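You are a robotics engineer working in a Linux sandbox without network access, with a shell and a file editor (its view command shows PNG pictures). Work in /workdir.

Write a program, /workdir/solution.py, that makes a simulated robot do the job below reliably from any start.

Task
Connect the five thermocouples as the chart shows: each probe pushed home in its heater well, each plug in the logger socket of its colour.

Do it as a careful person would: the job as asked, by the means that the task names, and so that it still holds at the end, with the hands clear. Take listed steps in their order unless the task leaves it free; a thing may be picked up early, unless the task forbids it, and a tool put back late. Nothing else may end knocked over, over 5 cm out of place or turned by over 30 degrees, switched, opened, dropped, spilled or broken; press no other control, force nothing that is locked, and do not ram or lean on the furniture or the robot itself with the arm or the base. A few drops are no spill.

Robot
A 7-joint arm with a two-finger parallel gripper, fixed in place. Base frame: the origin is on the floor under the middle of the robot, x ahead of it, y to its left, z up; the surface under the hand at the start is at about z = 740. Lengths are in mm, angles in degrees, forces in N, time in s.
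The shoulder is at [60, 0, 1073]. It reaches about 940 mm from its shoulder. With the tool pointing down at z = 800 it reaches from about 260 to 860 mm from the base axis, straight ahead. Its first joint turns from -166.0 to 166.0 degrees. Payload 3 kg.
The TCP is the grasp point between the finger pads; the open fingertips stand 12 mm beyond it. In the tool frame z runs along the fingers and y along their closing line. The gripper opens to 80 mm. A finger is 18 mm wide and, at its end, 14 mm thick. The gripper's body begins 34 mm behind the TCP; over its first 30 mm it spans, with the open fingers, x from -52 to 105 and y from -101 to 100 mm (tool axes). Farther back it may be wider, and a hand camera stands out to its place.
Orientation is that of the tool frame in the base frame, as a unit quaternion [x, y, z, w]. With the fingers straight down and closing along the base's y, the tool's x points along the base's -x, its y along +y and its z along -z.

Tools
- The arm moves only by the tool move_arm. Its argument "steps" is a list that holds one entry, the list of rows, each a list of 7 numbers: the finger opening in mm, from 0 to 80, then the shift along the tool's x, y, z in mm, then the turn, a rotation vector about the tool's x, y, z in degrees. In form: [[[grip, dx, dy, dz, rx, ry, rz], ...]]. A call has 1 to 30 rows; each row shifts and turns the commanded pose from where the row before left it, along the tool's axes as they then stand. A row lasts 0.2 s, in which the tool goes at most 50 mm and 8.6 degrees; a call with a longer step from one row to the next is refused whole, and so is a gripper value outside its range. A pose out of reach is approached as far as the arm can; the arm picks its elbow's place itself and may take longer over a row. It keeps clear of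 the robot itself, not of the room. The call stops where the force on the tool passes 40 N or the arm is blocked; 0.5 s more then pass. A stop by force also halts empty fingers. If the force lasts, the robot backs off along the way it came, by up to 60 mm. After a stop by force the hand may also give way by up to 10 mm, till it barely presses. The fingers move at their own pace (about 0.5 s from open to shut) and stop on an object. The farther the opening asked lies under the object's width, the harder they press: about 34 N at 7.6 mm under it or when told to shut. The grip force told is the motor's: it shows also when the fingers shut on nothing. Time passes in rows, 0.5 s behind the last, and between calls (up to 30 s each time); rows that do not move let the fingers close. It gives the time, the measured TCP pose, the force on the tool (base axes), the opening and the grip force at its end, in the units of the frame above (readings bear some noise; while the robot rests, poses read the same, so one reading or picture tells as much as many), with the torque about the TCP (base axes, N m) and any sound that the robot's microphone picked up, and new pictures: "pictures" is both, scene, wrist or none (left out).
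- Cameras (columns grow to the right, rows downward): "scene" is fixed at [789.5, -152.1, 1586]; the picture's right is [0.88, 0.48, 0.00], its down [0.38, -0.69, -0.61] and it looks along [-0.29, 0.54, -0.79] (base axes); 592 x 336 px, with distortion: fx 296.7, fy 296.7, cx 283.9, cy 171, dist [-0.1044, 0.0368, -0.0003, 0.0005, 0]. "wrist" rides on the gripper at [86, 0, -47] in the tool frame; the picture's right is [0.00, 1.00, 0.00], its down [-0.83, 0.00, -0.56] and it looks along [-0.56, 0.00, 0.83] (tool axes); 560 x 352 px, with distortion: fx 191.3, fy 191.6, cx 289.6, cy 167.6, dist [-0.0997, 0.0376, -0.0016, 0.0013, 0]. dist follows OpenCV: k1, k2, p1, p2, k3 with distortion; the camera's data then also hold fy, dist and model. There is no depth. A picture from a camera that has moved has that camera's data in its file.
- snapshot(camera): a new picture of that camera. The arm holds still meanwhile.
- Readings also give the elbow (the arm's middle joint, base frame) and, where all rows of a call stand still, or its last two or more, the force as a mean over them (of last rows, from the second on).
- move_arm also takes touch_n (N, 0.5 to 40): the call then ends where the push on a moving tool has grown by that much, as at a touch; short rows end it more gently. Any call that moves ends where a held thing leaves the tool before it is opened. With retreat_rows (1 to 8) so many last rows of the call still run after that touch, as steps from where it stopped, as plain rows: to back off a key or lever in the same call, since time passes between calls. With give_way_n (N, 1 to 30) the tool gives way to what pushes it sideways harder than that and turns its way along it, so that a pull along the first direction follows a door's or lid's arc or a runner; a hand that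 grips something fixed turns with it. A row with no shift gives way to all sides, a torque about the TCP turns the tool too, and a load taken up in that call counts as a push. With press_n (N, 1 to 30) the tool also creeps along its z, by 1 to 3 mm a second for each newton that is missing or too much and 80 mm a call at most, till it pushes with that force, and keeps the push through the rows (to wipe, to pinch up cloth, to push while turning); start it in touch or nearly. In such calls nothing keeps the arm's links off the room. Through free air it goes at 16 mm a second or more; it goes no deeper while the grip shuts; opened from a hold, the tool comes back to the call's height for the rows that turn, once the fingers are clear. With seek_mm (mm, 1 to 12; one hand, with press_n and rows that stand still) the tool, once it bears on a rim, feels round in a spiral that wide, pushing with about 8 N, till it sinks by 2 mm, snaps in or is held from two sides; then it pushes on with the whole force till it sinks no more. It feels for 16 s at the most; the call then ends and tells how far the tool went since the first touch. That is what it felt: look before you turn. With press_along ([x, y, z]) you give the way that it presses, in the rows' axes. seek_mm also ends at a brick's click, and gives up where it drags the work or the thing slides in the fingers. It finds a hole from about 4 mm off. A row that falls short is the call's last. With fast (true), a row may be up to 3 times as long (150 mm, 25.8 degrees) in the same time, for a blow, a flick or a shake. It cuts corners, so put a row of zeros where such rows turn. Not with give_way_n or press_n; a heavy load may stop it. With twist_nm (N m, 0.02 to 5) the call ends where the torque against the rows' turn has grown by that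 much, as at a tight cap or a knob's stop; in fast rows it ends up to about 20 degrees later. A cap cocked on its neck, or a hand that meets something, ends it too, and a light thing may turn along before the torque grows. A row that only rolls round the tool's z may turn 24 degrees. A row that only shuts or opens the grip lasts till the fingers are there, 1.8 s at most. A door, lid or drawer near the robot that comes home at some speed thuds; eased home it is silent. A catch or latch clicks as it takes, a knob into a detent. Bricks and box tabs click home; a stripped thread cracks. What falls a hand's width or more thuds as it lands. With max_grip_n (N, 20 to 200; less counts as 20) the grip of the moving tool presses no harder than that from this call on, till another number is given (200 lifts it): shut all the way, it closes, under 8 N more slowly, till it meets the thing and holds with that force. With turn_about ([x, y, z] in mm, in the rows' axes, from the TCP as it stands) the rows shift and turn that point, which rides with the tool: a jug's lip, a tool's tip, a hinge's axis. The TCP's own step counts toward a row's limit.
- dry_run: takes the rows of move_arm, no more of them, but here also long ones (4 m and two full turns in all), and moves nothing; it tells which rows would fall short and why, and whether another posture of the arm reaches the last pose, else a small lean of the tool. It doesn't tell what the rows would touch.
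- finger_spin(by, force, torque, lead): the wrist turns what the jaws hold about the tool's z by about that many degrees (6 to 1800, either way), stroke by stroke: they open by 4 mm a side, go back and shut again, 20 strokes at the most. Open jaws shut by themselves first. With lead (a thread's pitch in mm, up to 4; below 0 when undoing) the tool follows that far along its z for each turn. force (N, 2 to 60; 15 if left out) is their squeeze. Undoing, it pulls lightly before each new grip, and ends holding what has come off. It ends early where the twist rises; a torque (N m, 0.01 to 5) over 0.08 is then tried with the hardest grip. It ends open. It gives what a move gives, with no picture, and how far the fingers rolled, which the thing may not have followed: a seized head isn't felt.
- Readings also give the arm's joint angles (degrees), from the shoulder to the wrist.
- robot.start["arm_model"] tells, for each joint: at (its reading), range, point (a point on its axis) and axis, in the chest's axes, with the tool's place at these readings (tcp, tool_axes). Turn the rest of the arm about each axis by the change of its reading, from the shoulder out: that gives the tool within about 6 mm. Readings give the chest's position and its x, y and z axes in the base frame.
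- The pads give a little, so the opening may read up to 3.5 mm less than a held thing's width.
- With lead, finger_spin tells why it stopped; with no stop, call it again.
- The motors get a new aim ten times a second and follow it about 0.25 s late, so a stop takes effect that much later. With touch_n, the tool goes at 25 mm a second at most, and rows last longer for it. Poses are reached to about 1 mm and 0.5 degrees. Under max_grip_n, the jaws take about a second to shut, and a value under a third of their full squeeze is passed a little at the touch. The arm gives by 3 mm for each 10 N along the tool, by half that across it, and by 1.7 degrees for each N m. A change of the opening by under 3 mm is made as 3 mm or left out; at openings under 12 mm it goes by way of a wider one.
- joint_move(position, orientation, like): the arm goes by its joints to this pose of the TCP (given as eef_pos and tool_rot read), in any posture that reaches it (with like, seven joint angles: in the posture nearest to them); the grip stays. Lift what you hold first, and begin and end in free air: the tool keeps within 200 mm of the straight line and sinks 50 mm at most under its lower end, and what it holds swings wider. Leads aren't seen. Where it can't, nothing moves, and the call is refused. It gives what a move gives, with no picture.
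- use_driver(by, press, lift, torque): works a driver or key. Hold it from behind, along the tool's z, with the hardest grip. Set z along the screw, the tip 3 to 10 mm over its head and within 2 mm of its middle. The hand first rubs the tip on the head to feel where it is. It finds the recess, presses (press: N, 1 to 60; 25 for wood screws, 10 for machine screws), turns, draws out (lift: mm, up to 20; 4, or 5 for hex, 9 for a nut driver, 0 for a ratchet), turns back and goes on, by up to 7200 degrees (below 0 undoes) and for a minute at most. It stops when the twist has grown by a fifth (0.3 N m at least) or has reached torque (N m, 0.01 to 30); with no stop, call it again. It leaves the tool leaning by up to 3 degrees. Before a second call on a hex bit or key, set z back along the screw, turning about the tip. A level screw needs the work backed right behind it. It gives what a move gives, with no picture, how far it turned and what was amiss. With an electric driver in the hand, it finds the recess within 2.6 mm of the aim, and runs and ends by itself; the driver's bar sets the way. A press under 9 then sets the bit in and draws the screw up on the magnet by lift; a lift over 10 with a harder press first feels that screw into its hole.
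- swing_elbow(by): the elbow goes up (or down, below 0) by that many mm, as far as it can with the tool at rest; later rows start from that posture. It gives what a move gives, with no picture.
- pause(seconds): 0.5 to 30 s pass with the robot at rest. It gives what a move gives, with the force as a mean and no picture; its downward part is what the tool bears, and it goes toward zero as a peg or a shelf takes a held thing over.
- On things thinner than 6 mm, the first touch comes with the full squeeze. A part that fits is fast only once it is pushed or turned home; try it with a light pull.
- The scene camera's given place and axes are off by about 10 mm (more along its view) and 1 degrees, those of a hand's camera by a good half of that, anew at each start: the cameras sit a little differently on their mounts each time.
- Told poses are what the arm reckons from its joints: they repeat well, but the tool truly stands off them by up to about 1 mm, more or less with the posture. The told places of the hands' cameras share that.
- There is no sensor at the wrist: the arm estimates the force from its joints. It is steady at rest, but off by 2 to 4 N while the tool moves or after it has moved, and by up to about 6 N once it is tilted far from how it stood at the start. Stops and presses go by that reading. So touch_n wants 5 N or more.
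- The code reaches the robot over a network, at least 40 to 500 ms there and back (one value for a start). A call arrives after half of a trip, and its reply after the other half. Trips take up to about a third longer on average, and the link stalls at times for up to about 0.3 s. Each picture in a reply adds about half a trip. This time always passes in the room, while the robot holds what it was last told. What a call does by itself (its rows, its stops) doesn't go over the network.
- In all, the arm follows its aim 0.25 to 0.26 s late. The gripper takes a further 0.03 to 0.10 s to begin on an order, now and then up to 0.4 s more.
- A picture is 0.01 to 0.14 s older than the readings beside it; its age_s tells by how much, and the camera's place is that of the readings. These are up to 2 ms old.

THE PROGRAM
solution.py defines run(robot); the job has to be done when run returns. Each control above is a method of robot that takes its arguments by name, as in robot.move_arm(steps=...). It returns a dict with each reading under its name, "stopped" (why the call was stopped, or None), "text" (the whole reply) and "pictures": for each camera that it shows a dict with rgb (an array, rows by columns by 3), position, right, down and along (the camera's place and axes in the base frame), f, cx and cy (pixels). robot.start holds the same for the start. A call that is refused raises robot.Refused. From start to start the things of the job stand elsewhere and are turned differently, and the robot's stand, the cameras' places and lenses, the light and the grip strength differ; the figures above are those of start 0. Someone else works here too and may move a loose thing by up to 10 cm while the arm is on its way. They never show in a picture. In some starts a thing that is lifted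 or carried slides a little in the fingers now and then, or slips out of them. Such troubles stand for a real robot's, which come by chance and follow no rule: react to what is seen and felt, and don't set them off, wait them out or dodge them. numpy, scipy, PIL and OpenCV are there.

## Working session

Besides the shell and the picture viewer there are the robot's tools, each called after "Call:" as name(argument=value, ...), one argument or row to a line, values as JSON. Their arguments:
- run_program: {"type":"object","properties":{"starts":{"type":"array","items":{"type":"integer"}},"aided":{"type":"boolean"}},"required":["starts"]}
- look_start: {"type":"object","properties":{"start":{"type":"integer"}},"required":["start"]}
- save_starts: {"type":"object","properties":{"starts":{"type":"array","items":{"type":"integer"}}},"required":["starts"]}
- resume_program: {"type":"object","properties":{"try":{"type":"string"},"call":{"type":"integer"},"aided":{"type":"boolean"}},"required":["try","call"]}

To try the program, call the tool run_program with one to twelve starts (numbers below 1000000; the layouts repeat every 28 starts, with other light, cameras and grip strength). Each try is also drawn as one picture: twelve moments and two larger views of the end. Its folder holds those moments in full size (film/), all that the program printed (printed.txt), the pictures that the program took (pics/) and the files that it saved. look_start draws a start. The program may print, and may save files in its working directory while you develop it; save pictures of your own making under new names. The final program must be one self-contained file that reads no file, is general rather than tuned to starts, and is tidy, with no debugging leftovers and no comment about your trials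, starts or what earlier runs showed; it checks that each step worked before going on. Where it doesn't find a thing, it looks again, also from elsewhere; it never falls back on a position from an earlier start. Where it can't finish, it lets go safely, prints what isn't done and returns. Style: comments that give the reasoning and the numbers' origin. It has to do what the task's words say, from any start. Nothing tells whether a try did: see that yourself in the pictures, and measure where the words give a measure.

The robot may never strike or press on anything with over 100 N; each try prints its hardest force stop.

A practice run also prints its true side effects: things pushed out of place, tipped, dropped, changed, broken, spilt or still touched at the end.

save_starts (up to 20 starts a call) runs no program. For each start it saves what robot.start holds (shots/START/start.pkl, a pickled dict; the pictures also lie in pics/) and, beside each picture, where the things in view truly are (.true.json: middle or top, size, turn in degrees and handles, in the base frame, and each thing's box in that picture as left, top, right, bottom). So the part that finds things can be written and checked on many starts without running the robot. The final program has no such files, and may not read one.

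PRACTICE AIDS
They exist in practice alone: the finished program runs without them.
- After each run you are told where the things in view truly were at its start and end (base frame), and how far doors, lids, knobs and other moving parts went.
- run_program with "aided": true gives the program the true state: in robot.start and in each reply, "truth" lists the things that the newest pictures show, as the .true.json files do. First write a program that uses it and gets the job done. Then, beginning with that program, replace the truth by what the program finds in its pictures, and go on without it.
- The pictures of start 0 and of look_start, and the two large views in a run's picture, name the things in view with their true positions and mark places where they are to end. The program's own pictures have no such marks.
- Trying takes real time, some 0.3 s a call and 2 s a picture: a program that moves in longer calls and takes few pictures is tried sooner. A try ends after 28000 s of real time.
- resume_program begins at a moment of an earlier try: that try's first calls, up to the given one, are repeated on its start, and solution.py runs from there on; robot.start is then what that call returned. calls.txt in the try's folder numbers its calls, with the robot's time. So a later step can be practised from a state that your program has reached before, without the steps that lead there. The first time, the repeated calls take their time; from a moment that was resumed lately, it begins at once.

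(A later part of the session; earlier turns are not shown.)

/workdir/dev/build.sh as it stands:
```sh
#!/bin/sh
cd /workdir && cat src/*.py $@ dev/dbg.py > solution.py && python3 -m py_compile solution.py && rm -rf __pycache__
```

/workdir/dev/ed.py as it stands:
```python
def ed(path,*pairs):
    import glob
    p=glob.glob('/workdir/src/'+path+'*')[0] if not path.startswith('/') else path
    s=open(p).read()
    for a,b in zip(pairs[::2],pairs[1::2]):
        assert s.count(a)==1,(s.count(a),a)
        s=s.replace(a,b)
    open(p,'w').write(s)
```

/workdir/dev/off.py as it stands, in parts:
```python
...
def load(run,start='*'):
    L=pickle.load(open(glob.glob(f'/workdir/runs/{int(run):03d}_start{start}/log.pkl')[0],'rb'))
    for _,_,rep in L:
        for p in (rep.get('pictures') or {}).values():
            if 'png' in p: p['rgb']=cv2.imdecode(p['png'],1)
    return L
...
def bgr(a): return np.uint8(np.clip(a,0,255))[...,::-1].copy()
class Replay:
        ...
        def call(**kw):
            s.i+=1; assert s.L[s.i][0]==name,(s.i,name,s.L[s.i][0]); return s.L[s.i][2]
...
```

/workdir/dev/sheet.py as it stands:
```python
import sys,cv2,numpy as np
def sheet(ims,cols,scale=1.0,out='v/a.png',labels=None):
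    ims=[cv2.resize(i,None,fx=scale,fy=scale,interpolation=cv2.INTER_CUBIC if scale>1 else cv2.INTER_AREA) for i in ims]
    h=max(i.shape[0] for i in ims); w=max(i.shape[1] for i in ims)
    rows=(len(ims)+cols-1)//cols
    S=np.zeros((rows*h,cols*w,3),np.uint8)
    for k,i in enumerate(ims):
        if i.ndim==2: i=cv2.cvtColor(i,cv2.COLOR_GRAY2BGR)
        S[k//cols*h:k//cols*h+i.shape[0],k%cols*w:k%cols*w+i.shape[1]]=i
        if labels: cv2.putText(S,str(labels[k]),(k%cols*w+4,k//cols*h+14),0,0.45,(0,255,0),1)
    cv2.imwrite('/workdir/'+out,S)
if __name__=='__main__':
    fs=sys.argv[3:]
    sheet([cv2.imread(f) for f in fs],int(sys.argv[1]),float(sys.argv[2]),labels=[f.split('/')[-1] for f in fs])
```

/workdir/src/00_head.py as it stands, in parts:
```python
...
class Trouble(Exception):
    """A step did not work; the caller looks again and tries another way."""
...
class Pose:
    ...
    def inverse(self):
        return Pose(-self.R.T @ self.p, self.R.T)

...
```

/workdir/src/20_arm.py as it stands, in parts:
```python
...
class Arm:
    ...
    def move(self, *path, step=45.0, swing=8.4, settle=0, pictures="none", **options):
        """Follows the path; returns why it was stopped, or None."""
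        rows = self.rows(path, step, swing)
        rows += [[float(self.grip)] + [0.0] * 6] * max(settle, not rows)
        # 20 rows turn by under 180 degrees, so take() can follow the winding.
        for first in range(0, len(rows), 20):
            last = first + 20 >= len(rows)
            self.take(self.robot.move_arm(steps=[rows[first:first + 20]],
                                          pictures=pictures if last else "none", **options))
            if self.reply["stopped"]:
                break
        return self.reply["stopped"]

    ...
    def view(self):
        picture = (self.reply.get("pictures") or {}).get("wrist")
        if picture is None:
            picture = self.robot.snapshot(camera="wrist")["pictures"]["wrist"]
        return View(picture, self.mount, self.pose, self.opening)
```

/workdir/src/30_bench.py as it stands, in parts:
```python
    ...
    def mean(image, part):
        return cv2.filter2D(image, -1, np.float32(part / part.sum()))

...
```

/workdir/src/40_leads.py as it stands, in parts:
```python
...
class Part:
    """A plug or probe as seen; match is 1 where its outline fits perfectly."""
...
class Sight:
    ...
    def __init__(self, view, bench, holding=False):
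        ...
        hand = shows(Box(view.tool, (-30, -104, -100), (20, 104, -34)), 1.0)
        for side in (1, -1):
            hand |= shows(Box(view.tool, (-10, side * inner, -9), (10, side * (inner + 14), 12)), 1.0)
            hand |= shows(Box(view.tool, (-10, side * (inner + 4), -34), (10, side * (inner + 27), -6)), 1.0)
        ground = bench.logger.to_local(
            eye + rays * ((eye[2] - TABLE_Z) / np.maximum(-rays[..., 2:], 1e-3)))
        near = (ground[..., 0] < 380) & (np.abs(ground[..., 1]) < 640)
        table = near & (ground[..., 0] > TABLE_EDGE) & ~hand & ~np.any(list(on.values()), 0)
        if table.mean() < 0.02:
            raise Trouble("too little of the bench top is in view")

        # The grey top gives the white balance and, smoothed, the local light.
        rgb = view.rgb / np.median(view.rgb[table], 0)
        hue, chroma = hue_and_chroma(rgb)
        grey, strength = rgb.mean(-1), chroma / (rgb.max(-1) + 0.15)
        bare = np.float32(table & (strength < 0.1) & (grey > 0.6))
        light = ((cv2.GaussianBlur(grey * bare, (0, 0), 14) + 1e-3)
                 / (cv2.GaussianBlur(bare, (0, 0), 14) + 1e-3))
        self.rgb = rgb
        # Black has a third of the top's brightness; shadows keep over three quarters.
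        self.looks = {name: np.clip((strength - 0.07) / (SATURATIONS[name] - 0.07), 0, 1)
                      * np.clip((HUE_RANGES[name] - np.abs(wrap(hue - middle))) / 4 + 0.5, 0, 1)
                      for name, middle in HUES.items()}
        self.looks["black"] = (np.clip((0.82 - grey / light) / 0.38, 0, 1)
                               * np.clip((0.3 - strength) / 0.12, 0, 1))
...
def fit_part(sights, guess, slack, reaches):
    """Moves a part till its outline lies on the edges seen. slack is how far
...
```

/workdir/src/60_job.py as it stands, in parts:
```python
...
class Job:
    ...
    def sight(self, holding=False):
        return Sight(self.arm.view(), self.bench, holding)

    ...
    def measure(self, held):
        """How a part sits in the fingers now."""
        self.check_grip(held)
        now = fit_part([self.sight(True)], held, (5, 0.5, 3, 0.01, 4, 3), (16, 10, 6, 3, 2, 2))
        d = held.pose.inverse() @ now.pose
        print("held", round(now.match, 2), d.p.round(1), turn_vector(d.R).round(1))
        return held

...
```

Call:
run_program(
  starts=[6],
  aided=true,
)

```text
start 6: the program ran to its end; ended at 234 s after 77 calls; force stops 0; side effects: tc purple probe is still touched; tc purple lead is still touched; picture: runs/010_start6/film.png
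truly, at the start (base frame, mm): yellow thermocouple lead middle [710.0, 232.0, 742.0]; thermocouple plug middle [806.0, 332.0, 746.0], turned -58.0 degrees; thermocouple probe middle [833.0, 297.0, 747.0], turned -58.0 degrees; black thermocouple lead middle [256.0, 401.0, 742.0]; thermocouple plug middle [340.0, 510.0, 746.0], turned -29.0 degrees; thermocouple probe middle [304.0, 535.0, 747.0], turned -29.0 degrees; blue thermocouple lead middle [215.0, 701.0, 742.0]; thermocouple plug middle [335.0, 766.0, 746.0], turned -53.0 degrees; thermocouple probe middle [312.0, 804.0, 747.0], turned -53.0 degrees; purple thermocouple lead middle [581.0, 162.0, 742.0]; thermocouple plug middle [638.0, 286.0, 746.0], turned -34.0 degrees; thermocouple probe middle [677.0, 266.0, 747.0], turned -34.0 degrees; orange thermocouple lead middle [306.0, 594.0, 742.0]; thermocouple plug middle [435.0, 638.0, 746.0], turned -62.0 degrees; thermocouple probe middle [419.0, 679.0, 747.0], turned -62.0 degrees
truly, at the end (base frame, mm): yellow thermocouple lead middle [708.0, 239.0, 742.0]; thermocouple plug middle [809.0, 334.0, 746.0], turned -59.0 degrees; thermocouple probe middle [833.0, 297.0, 747.0], turned -58.0 degrees; black thermocouple lead middle [256.0, 401.0, 742.0]; thermocouple plug middle [340.0, 510.0, 746.0], turned -29.0 degrees; thermocouple probe middle [304.0, 535.0, 747.0], turned -29.0 degrees; blue thermocouple lead middle [215.0, 701.0, 742.0]; thermocouple plug middle [335.0, 766.0, 746.0], turned -53.0 degrees; thermocouple probe middle [312.0, 804.0, 747.0], turned -53.0 degrees; purple thermocouple lead middle [475.0, 436.0, 823.0]; thermocouple plug middle [496.0, 331.0, 776.0], turned -45.0 degrees; thermocouple probe middle [538.0, 499.0,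 837.0], turned 136.0 degrees; orange thermocouple lead middle [306.0, 594.0, 742.0]; thermocouple plug middle [435.0, 638.0, 746.0], turned -62.0 degrees; thermocouple probe middle [419.0, 679.0, 747.0], turned -62.0 degrees; wiring chart middle [770.0, 664.0, 873.0], turned -42.0 degrees
CRASH ))
                    ~~~~~~~~~~^^^^^^
  File "solution.py", line 1170, in sight
    return Sight(self.arm.view(), self.bench, holding)
  File "solution.py", line 744, in __init__
    raise Trouble("too little of the bench top is in view")
<run_path>.Trouble: too little of the bench top is in view

>> pushed -0.8 [-13.8  -0.8  -2.7] snap real 253
```

```bash
cd /workdir && sed -n '13,200p' runs/010_start6/trace.txt | sed "s/move_arm //; s/'pictures': //" | cut -c1-190 | grep -v '^ \|dry every'
```

```text
13 n=12 {'wrist'} t=29.8 real=24 p=[242.8, 539.1, 1003.7] F=[-1.7, -0.1, 0.4] w=80.0 q=[78, 7, -8, 119, 1, 52, 25]  
14 n=7 {'wrist'} t=32.5 real=26 p=[263.3, 661.0, 943.0] F=[-0.9, -0.2, -1.1] w=80.0 q=[80, 32, -8, 91, 5, 56, 24]  
15 n=5 {'wrist'} t=34.8 real=27 p=[333.9, 560.6, 942.8] F=[-0.4, 0.1, 0.2] w=80.0 q=[75, 21, -12, 109, 6, 49, 14]  
16 n=16 {'wrist'} t=44.8 real=38 p=[637.2, 143.2, 1004.3] F=[-0.5, 0.3, 0.1] w=80.0 q=[45, 13, -33, 113, 9, 54, -37]  
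17 n=7 {'wrist'} t=47.5 real=39 p=[759.1, 165.5, 943.0] F=[-0.5, -0.5, -1.4] w=80.0 q=[34, 40, -28, 82, 20, 61, -42]  
18 n=5 {'wrist'} t=49.7 real=41 p=[659.9, 237.1, 942.3] F=[1.0, -1.7, 0.2] w=80.0 q=[48, 28, -30, 103, 16, 52, -34]  
19 n=7 {'wrist'} t=60.0 real=54 p=[562.4, 211.3, 1002.9] F=[-0.6, -0.7, 0.8] w=80.0 q=[54, 4, -32, 124, 3, 51, -24]  
20 n=7 {'wrist'} t=62.6 real=55 p=[682.7, 231.4, 942.9] F=[0.1, -0.8, 0.6] w=80.0 q=[45, 31, -29, 98, 18, 55, -35]  
21 n=6 {'wrist'} t=65.0 real=57 p=[584.4, 302.1, 942.6] F=[-1.1, -0.3, -0.9] w=80.0 q=[58, 21, -30, 113, 13, 48, -24]  
>> purple plug [  54. -179.    6.] 12 0.87
>> tow [   5. -189.   12.] [-69. -40.   0.]
23 n=13 {'wrist'} t=74.7 real=67 p=[608.7, 243.6, 806.9] F=[-0.3, 0.0, 0.3] w=23.1 q=[44, 34, -19, 114, 20, 33, -71]  
24 n=3 {} t=76.4 real=68 p=[608.9, 243.2, 768.1] F=[-0.6, -0.8, 0.2] w=23.1 q=[42, 39, -17, 113, 21, 30, -72]  
25 n=9 {'touch_n': 9} t=79.4 real=70 p=[609.0, 242.8, 752.6] F=[-0.4, -0.2, 0.9] w=23.1 q=[42, 41, -17, 112, 23, 29, -73]  stopped in row 9: the force on the tool changed by as much as was a
26 n=1 {} t=80.5 real=71 p=[609.1, 242.8, 752.6] F=[0.0, -0.4, 0.2] w=23.1 q=[42, 41, -17, 112, 23, 29, -73]  
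27 n=1 {} t=81.8 real=72 p=[609.0, 242.7, 752.6] F=[0.8, -0.7, -0.1] w=2.1 q=[42, 41, -17, 112, 23, 29, -73]  
28 n=18 {'touch_n': 12} t=86.4 real=81 p=[587.1, 165.2, 759.1] F=[-1.0, -0.7, -0.4] w=2.1 q=[36, 35, -16, 123, 23, 24, -80]  
29 n=1 {} t=87.7 real=82 p=[587.3, 165.3, 759.3] F=[-0.5, -0.5, -0.5] w=23.1 q=[36, 35, -16, 123, 23, 24, -80]  
30 n=7 {'both'} t=90.1 real=85 p=[587.4, 165.1, 814.3] F=[-1.7, -1.1, 0.0] w=23.1 q=[40, 28, -21, 125, 20, 29, -78]  
31 n=12 {'wrist'} t=93.8 real=87 p=[563.4, 211.5, 1002.9] F=[-0.1, -1.7, -0.7] w=79.8 q=[48, 4, -26, 124, 2, 51, -24]  
32 n=7 {'wrist'} t=96.5 real=88 p=[683.3, 231.6, 942.9] F=[-2.1, 0.2, -0.2] w=79.8 q=[42, 30, -25, 98, 15, 54, -34]  
33 n=6 {'wrist'} t=98.9 real=90 p=[583.6, 303.1, 943.4] F=[0.1, -0.1, 0.4] w=79.8 q=[54, 20, -26, 113, 11, 48, -22]  
>> purple plug [ -24. -199.    6.] 28 0.9
35 n=10 {'wrist'} t=107.6 real=99 p=[594.6, 214.0, 807.7] F=[-0.5, -0.1, 1.0] w=39.3 q=[41, 31, -19, 120, 19, 31, -64]  
>> hover 0.84 [ 0.3  0.8 -0.2] -0.1
36 n=3 {} t=109.4 real=100 p=[595.3, 215.2, 769.7] F=[0.5, -0.7, 1.0] w=39.3 q=[39, 36, -16, 118, 21, 27, -65]  
37 n=7 {'touch_n': 9} t=111.8 real=101 p=[595.2, 216.0, 753.7] F=[-0.6, -0.5, 1.1] w=39.3 q=[38, 38, -15, 118, 22, 26, -66]  
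38 n=1 {} t=113.1 real=102 p=[595.1, 215.9, 753.6] F=[-0.6, -0.3, 1.3] w=24.1 q=[38, 38, -15, 118, 22, 26, -66]  
39 n=7 {'both'} t=115.4 real=106 p=[594.8, 215.9, 808.1] F=[0.3, -0.9, -0.6] w=24.1 q=[42, 31, -19, 120, 20, 31, -64]  
>> held 0.0 [0. 0. 0.] [0. 0. 0.]
40 n=16 {'both'} t=120.1 real=113 p=[467.9, 302.8, 782.9] F=[-0.3, 0.3, -0.9] w=24.1 q=[61, 27, -21, 133, 25, 22, -26]  
>> held 0.0 [0. 0. 0.] [0. 0. 0.]
41 n=1 {} t=121.7 real=115 p=[472.6, 307.5, 783.8] F=[-0.1, 0.0, 0.7] w=24.1 q=[60, 28, -20, 131, 25, 23, -27]  
42 n=5 {'both'} t=123.6 real=119 p=[479.8, 314.0, 783.2] F=[-1.5, -1.4, 0.6] w=24.1 q=[60, 29, -21, 129, 25, 24, -25]  
>> held 0.0 [0. 0. 0.] [0. 0. 0.]
43 n=11 {'touch_n': 9} t=127.3 real=124 p=[486.7, 322.1, 783.2] F=[-4.8, -4.9, 1.3] w=24.1 q=[60, 30, -21, 128, 24, 25, -24]  
>> entered 6.8 [-6.9 -0.1  1.3]
44 n=14 {'both', 'touch_n': 26} t=131.3 real=130 p=[493.8, 329.0, 783.1] F=[-2.2, -4.7, 0.6] w=24.1 q=[60, 31, -20, 125, 24, 26, -24] snap stopped in row 14: the force on the tool changed by
>> pushed -1.6 [-4.9 -1.8  0.6] snap
>> held 0.0 [0. 0. 0.] [0. 0. 0.]
45 n=1 {} t=133.1 real=132 p=[493.4, 330.0, 783.2] F=[-0.9, -1.0, 0.0] w=34.0 q=[60, 31, -20, 126, 24, 26, -24]  
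46 n=7 {'both'} t=135.5 real=134 p=[493.7, 329.6, 838.4] F=[-1.1, -0.9, -0.5] w=34.0 q=[63, 24, -25, 127, 18, 31, -20]  
47 n=11 {'wrist'} t=139.1 real=136 p=[596.0, 181.2, 1002.0] F=[-0.6, -0.7, 0.7] w=79.6 q=[57, 9, -39, 119, 7, 53, -31]  
48 n=7 {'wrist'} t=141.8 real=137 p=[716.8, 203.0, 942.8] F=[-0.9, 0.0, 2.5] w=79.6 q=[44, 36, -33, 91, 22, 58, -40]  
49 n=6 {'wrist'} t=144.3 real=139 p=[616.8, 273.1, 943.2] F=[-0.9, 0.3, -0.3] w=79.6 q=[59, 24, -35, 109, 18, 51, -30]  
>> purple probe [  56. -221.    7.] -1 0.93
>> shift [ -40. -200.    7.] 45.0
51 n=11 {'wrist'} t=154.2 real=149 p=[668.4, 256.8, 811.2] F=[-1.0, 0.5, 0.4] w=38.0 q=[51, 45, -32, 99, 33, 44, -10]  
>> hover 0.84 [ 0.1 -0.2 -0.1] -1.3
52 n=3 {} t=156.1 real=150 p=[667.1, 256.7, 772.0] F=[-0.1, 0.7, 1.2] w=38.0 q=[50, 49, -29, 98, 34, 41, -10]  
53 n=7 {'touch_n': 9} t=158.4 real=152 p=[667.3, 257.0, 756.2] F=[-2.3, -1.5, 2.3] w=38.0 q=[49, 51, -28, 97, 35, 40, -10]  
54 n=1 {} t=159.8 real=154 p=[667.3, 257.0, 756.2] F=[-2.4, -1.4, 1.8] w=12.4 q=[49, 51, -28, 97, 35, 40, -10]  
55 n=3 {} t=161.3 real=157 p=[667.3, 256.8, 785.1] F=[-1.7, 0.7, -0.5] w=12.4 q=[50, 48, -30, 98, 33, 42, -9]  
56 n=14 {} t=165.2 real=164 p=[585.1, 203.8, 786.8] F=[-0.5, -0.1, 0.2] w=12.4 q=[40, 32, -17, 122, 20, 27, -82]  
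57 n=1 {} t=166.3 real=166 p=[584.3, 203.8, 773.2] F=[-0.3, -1.5, 0.7] w=12.4 q=[39, 34, -16, 122, 21, 26, -82]  
58 n=7 {'touch_n': 9} t=168.7 real=170 p=[585.8, 203.6, 757.5] F=[-1.0, -0.1, 0.3] w=12.4 q=[38, 36, -15, 121, 22, 25, -82]  
59 n=1 {} t=170.0 real=171 p=[585.6, 203.6, 757.5] F=[-1.3, -0.2, 0.4] w=37.4 q=[38, 36, -15, 121, 22, 25, -82]  
60 n=7 {'both'} t=172.3 real=174 p=[585.2, 203.9, 812.6] F=[-0.8, -0.4, 0.1] w=37.4 q=[42, 29, -20, 123, 19, 30, -80]  
61 n=13 {'wrist'} t=176.3 real=176 p=[594.9, 183.4, 1002.9] F=[-1.2, 0.5, 1.4] w=79.8 q=[46, 8, -28, 119, 4, 53, -29]  
62 n=7 {'wrist'} t=178.9 real=178 p=[713.8, 204.2, 943.4] F=[0.0, -1.2, 0.5] w=79.8 q=[39, 34, -27, 92, 17, 57, -38]  
63 n=6 {'wrist'} t=181.4 real=179 p=[615.4, 275.4, 942.8] F=[-0.7, -0.5, 0.1] w=79.8 q=[52, 23, -28, 110, 14, 49, -27]  
>> purple probe [ -32. -198.    7.] -4 0.92
65 n=20 {} t=192.9 real=191 p=[591.6, 223.0, 942.5] F=[-0.2, -1.1, 0.1] w=30.4 q=[32, 14, -10, 120, 3, 45, -157]  
66 n=14 {'wrist'} t=198.8 real=194 p=[585.4, 209.7, 810.6] F=[0.1, 1.2, 0.2] w=30.4 q=[-54, 66, 62, 127, -144, 26, -99]  
>> hover 0.88 [-0.3  0.7 -0.1] 0.1
67 n=3 {} t=200.7 real=195 p=[585.7, 209.5, 771.4] F=[-0.8, 0.7, -0.6] w=30.4 q=[-52, 71, 59, 124, -151, 28, -97]  
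68 n=7 {'touch_n': 9} t=203.0 real=196 p=[584.6, 208.6, 755.2] F=[-1.0, 0.8, 0.7] w=30.4 q=[-52, 74, 58, 123, -152, 27, -98]  
69 n=1 {} t=204.3 real=198 p=[584.5, 208.8, 755.3] F=[-1.1, 0.9, 0.4] w=12.6 q=[-52, 73, 58, 123, -152, 27, -98]  
70 n=7 {'both'} t=206.7 real=202 p=[584.3, 208.7, 810.9] F=[-0.7, -0.5, -1.4] w=12.6 q=[-54, 66, 62, 127, -144, 26, -99]  
>> held 0.0 [0. 0. 0.] [0. 0. 0.]
71 n=20 {} t=212.1 real=213 p=[525.1, 378.4, 911.5] F=[-0.5, -1.7, -0.6] w=12.6 q=[-14, 35, 57, 113, -38, 52, -54]  
72 n=19 {'both'} t=217.2 real=224 p=[496.7, 457.0, 911.9] F=[1.5, 0.4, -1.0] w=12.6 q=[11, 27, 29, 114, -130, 6, 116]  
>> held 0.0 [0. 0. 0.] [0. 0. 0.]
73 n=6 {} t=219.9 real=228 p=[531.8, 493.4, 905.0] F=[-0.1, 0.5, -0.3] w=12.6 q=[12, 35, 30, 107, -116, 7, 99]  
74 n=5 {'both'} t=221.8 real=231 p=[532.3, 492.4, 896.1] F=[-0.3, 0.0, 0.1] w=12.6 q=[11, 37, 31, 106, -120, 8, 102]  
>> held 0.0 [0. 0. 0.] [0. 0. 0.]
75 n=12 {'touch_n': 9} t=225.7 real=237 p=[532.3, 493.6, 883.2] F=[-1.2, -0.2, 0.8] w=12.6 q=[9, 39, 34, 106, -121, 10, 101]  
>> entered 8.7 [-0.8  0.7 -1. ]
76 n=20 {'touch_n': 26} t=230.6 real=246 p=[532.2, 493.2, 863.3] F=[-0.4, -0.4, 7.6] w=12.6 q=[5, 43, 38, 105, -126, 14, 102]  
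77 n=10 {'both', 'touch_n': 26} t=233.5 real=253 p=[532.1, 493.3, 855.1] F=[-1.3, -2.5, 13.8] w=12.6 q=[5, 45, 38, 105, -127, 15, 103] snap 
>> pushed -0.8 [-13.8  -0.8  -2.7] snap
Traceback (most recent call last):
<run_path>.Trouble: too little of the bench top is in view
```

View /workdir/runs/010_start6/film.png

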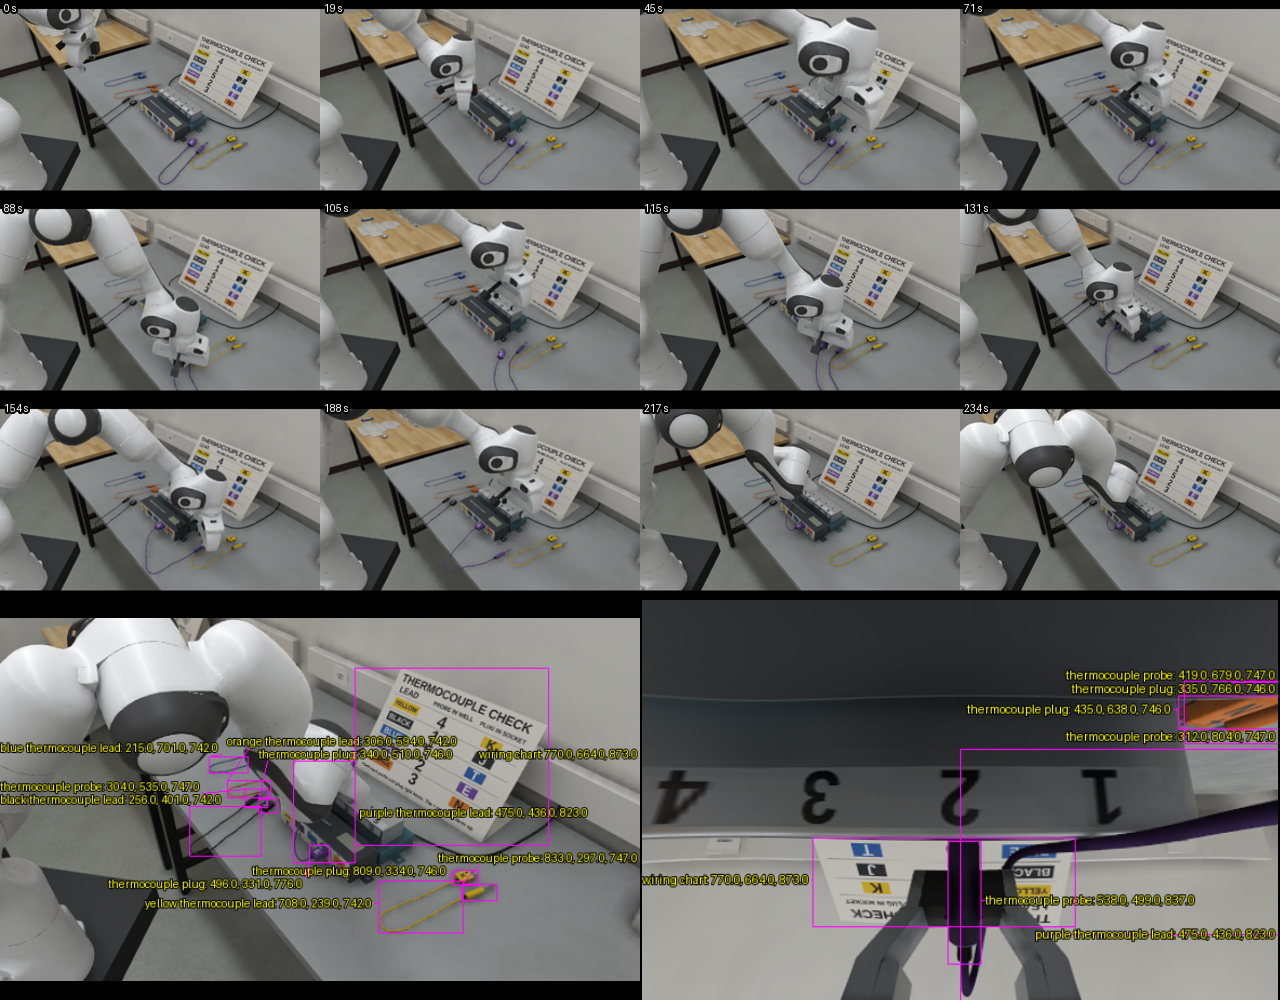

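```bash
cd /workdir/dev && stat -c '%n %y' ../runs/009_start*/trace.txt | cut -c1-60; python3 - <<'E'
from ed import ed
ed('40','''        if table.mean() < 0.02:
            raise Trouble("too little of the bench top is in view")

        # The grey top gives the white balance and, smoothed, the local light.
        rgb = view.rgb / np.median(view.rgb[table], 0)
''','''
        # The grey top gives the white balance and, smoothed, the local light.
        if table.mean() > 0.08:
            bench.grey = np.median(view.rgb[table], 0)
        rgb = view.rgb / bench.grey
''')
ed('60','''        now = fit_part([self.sight(True)], held, (5, 0.5, 3, 0.01, 4, 3), (16, 10, 6, 3, 2, 2))
        d = held.pose.inverse() @ now.pose
''','''        guess = Part(held.colour, held.shape, self.arm.pose @ held.pose)
        now = fit_part([self.sight(True)], guess, (5, 0.5, 3, 0.01, 4, 3), (16, 10, 6, 3, 2, 2))
        d = guess.pose.inverse() @ now.pose
''')
E
./build.sh; cat > tr.sh <<'E'
#!/bin/sh
# tr.sh RUN_DIR_PREFIX [from to] : prints only notes and stops, or a range of calls
f=$(ls -d /workdir/runs/$1*)/trace.txt
if [ -z "$2" ]; then awk '/^[0-9]+ /{n=$1} /^>>/{print n, substr($0,4,170)} /stopped|Error|Trouble/{ if ($0 !~ /changed by/ && $0 !~ /^>>/) print substr($0,1,230)}' $f
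else awk -v a=$2 -v b=$3 '/^[0-9]+ /{n=$1} n>=a && n<=b' $f | sed "s/move_arm //; s/'pictures': //; s/ real=[0-9]*//" | cut -c1-200; fi
E
chmod +x tr.sh
```

```text
../runs/009_start0/trace.txt 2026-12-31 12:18:05.000238738 +
../runs/009_start1/trace.txt 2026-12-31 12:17:55.210509971 +
../runs/009_start2/trace.txt 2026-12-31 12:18:05.764149372 +
../runs/009_start3/trace.txt 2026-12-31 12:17:54.796803456 +
../runs/009_start4/trace.txt 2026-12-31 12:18:05.487736329 +
../runs/009_start5/trace.txt 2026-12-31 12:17:58.764203350 +
../runs/009_start6/trace.txt 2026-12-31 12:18:07.661684919 +
../runs/009_start7/trace.txt 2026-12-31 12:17:58.012411944 +
```

Call:
run_program(
  starts=[6],
  aided=true,
)

```text
start 6: the program ran to its end; ended at 435 s after 187 calls; force stops 0; side effects: none; picture: runs/011_start6/film.png
truly, at the start (base frame, mm): yellow thermocouple lead middle [710.0, 232.0, 742.0]; thermocouple plug middle [806.0, 332.0, 746.0], turned -58.0 degrees; thermocouple probe middle [833.0, 297.0, 747.0], turned -58.0 degrees; black thermocouple lead middle [256.0, 401.0, 742.0]; thermocouple plug middle [340.0, 510.0, 746.0], turned -29.0 degrees; thermocouple probe middle [304.0, 535.0, 747.0], turned -29.0 degrees; blue thermocouple lead middle [215.0, 701.0, 742.0]; thermocouple plug middle [335.0, 766.0, 746.0], turned -53.0 degrees; thermocouple probe middle [312.0, 804.0, 747.0], turned -53.0 degrees; purple thermocouple lead middle [581.0, 162.0, 742.0]; thermocouple plug middle [638.0, 286.0, 746.0], turned -34.0 degrees; thermocouple probe middle [677.0, 266.0, 747.0], turned -34.0 degrees; orange thermocouple lead middle [306.0, 594.0, 742.0]; thermocouple plug middle [435.0, 638.0, 746.0], turned -62.0 degrees; thermocouple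 probe middle [419.0, 679.0, 747.0], turned -62.0 degrees
truly, at the end (base frame, mm): yellow thermocouple lead middle [714.0, 224.0, 742.0]; thermocouple plug middle [800.0, 328.0, 746.0], turned -61.0 degrees; thermocouple probe middle [833.0, 297.0, 747.0], turned -58.0 degrees; black thermocouple lead middle [281.0, 353.0, 746.0]; thermocouple plug middle [429.0, 397.0, 776.0], turned -45.0 degrees; thermocouple probe middle [293.0, 513.0, 747.0], turned -30.0 degrees; blue thermocouple lead middle [215.0, 701.0, 742.0]; thermocouple plug middle [335.0, 766.0, 746.0], turned -53.0 degrees; thermocouple probe middle [312.0, 804.0, 747.0], turned -53.0 degrees; purple thermocouple lead middle [473.0, 437.0, 824.0]; thermocouple plug middle [496.0, 331.0, 776.0], turned -45.0 degrees; thermocouple probe middle [538.0, 499.0, 837.0], turned 136.0 degrees; orange thermocouple lead middle [306.0, 594.0, 742.0]; thermocouple plug middle [435.0, 638.0, 746.0], turned -62.0 degrees; thermocouple probe middle [419.0, 679.0, 747.0], turned -62.0 degrees
CRASH  run
    Job(Arm(robot)).run()
    ~~~~~~~~~~~~~~~~~~~^^
  File "solution.py", line 1375, in run
    self.connect(colour, shape)
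    ~~~~~~~~~~~~^^^^^^^^^^^^^^^
  File "solution.py", line 1367, in connect
    raise Trouble("it could not be made handy")
<run_path>.Trouble: it could not be made handy

>> hover 0.69 [ 0.4  0.8 -0. ] 0.1 real 430
```

```bash
cd /workdir/dev && ./tr.sh 011; cat > pic.py <<'E'
# pic.py RUN START COLS SCALE call[s|w] ... : sheet of logged pictures
from off import *
L=load(sys.argv[1],sys.argv[2]); ims=[];lab=[]
for a in sys.argv[5:]:
    cam='scene' if a[-1]=='s' else 'wrist'; n=int(a.rstrip('sw'))
    while cam not in (L[n][2].get('pictures') or {}): n-=1
    ims.append(bgr(L[n][2]['pictures'][cam]['rgb'])); lab.append(n)
sheet(ims,int(sys.argv[3]),float(sys.argv[4]),labels=lab)
E
python3 pic.py 11 6 3 0.9 39 40 42 44 46 70 79 79s 80 81 82 100 115 130 187
```

```text
21 purple plug [  54. -179.    6.] 12 0.87
22 tow [   6. -189.   12.] [-69. -40.   0.]
33 purple plug [ -24. -201.    6.] 28 0.9
35 hover 0.85 [-0.1  0.5 -0.1] -0.1
39 held 0.65 [ 0.4  0.1 -0.2] [ 0.   1.7 -0.1]
40 held 0.69 [ 0.6  0.3 -0.2] [-0.  -0.3 -0.4]
42 held 0.74 [-0.2  0.1  0.5] [-0.   0.1 -0.1]
43 entered 8.0 [-4.9 -0.8  1. ]
44 pushed -1.3 [-26.2  -0.6   7.5] snap
44 held 0.7 [0.1 0.2 0.4] [-0.  -0.2 -0.2]
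49 purple probe [  56. -221.    6.] -1 0.93
50 shift [ -40. -200.    7.] 45.0
51 hover 0.79 [ 0.   0.9 -0.1] 1.3
63 purple probe [ -35. -198.    6.] -6 0.93
66 hover 0.88 [-0.1  0.3 -0.1] 0.2
70 held 0.81 [-0.7 -0.9  2.2] [0.  0.6 1.3]
72 held 0.38 [-0.4  0.1  1.1] [-0.   0.6 -1.2]
74 held 0.4 [-0.6  0.1  2.3] [-0.   1.4 -0.9]
75 entered 9.1 [-1.3 -1.3  1.9]
77 pushed -0.4 [-14.7  -2.2   1.5] snap
77 held 0.31 [-2.5  0.2  0.7] [-0.  -0.2 -2.3]
82 black plug [  0. 188.   5.] 16 0.85
83 tow [-48. 174.  12.] [-77.  21.   0.]
94 black plug [-76. 188.   5.] -2 0.79
96 hover 0.74 [0.5 0.6 0.1] -0.2
100 held 0.83 [ 0.8 -0.   0.9] [ 0.  -0.7 -0.3]
101 held 0.47 [0.3 0.1 0.6] [-0.   0.2 -0.8]
103 held 0.3 [0.3 0.1 0.4] [ 0.   0.2 -0.7]
104 entered 8.1 [-4.4 -0.1 -2. ]
105 pushed -1.6 [-22.2  -0.3   3. ] snap
105 held 0.0 [0. 0. 0.] [0. 0. 0.]
110 black probe [-20. 231.   6.] 6 0.88
117 shift [-40. 220.   7.] 0.0
118 hover 0.71 [ 0.5  0.9 -0.1] 0.1
130 black probe [-40. 219.   5.] 10 0.85
137 shift [-40. 220.   7.] 0.0
138 hover 0.72 [ 0.7  0.9 -0. ] 0.1
150 black probe [-40. 220.   6.] 14 0.87
157 shift [-40. 220.   7.] -15.0
158 hover 0.74 [ 0.4  0.5 -0.1] -0.0
170 black probe [-40. 219.   5.] 8 0.87
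177 shift [-40. 220.   7.] 0.0
178 hover 0.69 [ 0.4  0.8 -0. ] 0.1
    raise Trouble("it could not be made handy")
<run_path>.Trouble: it could not be made handy
```

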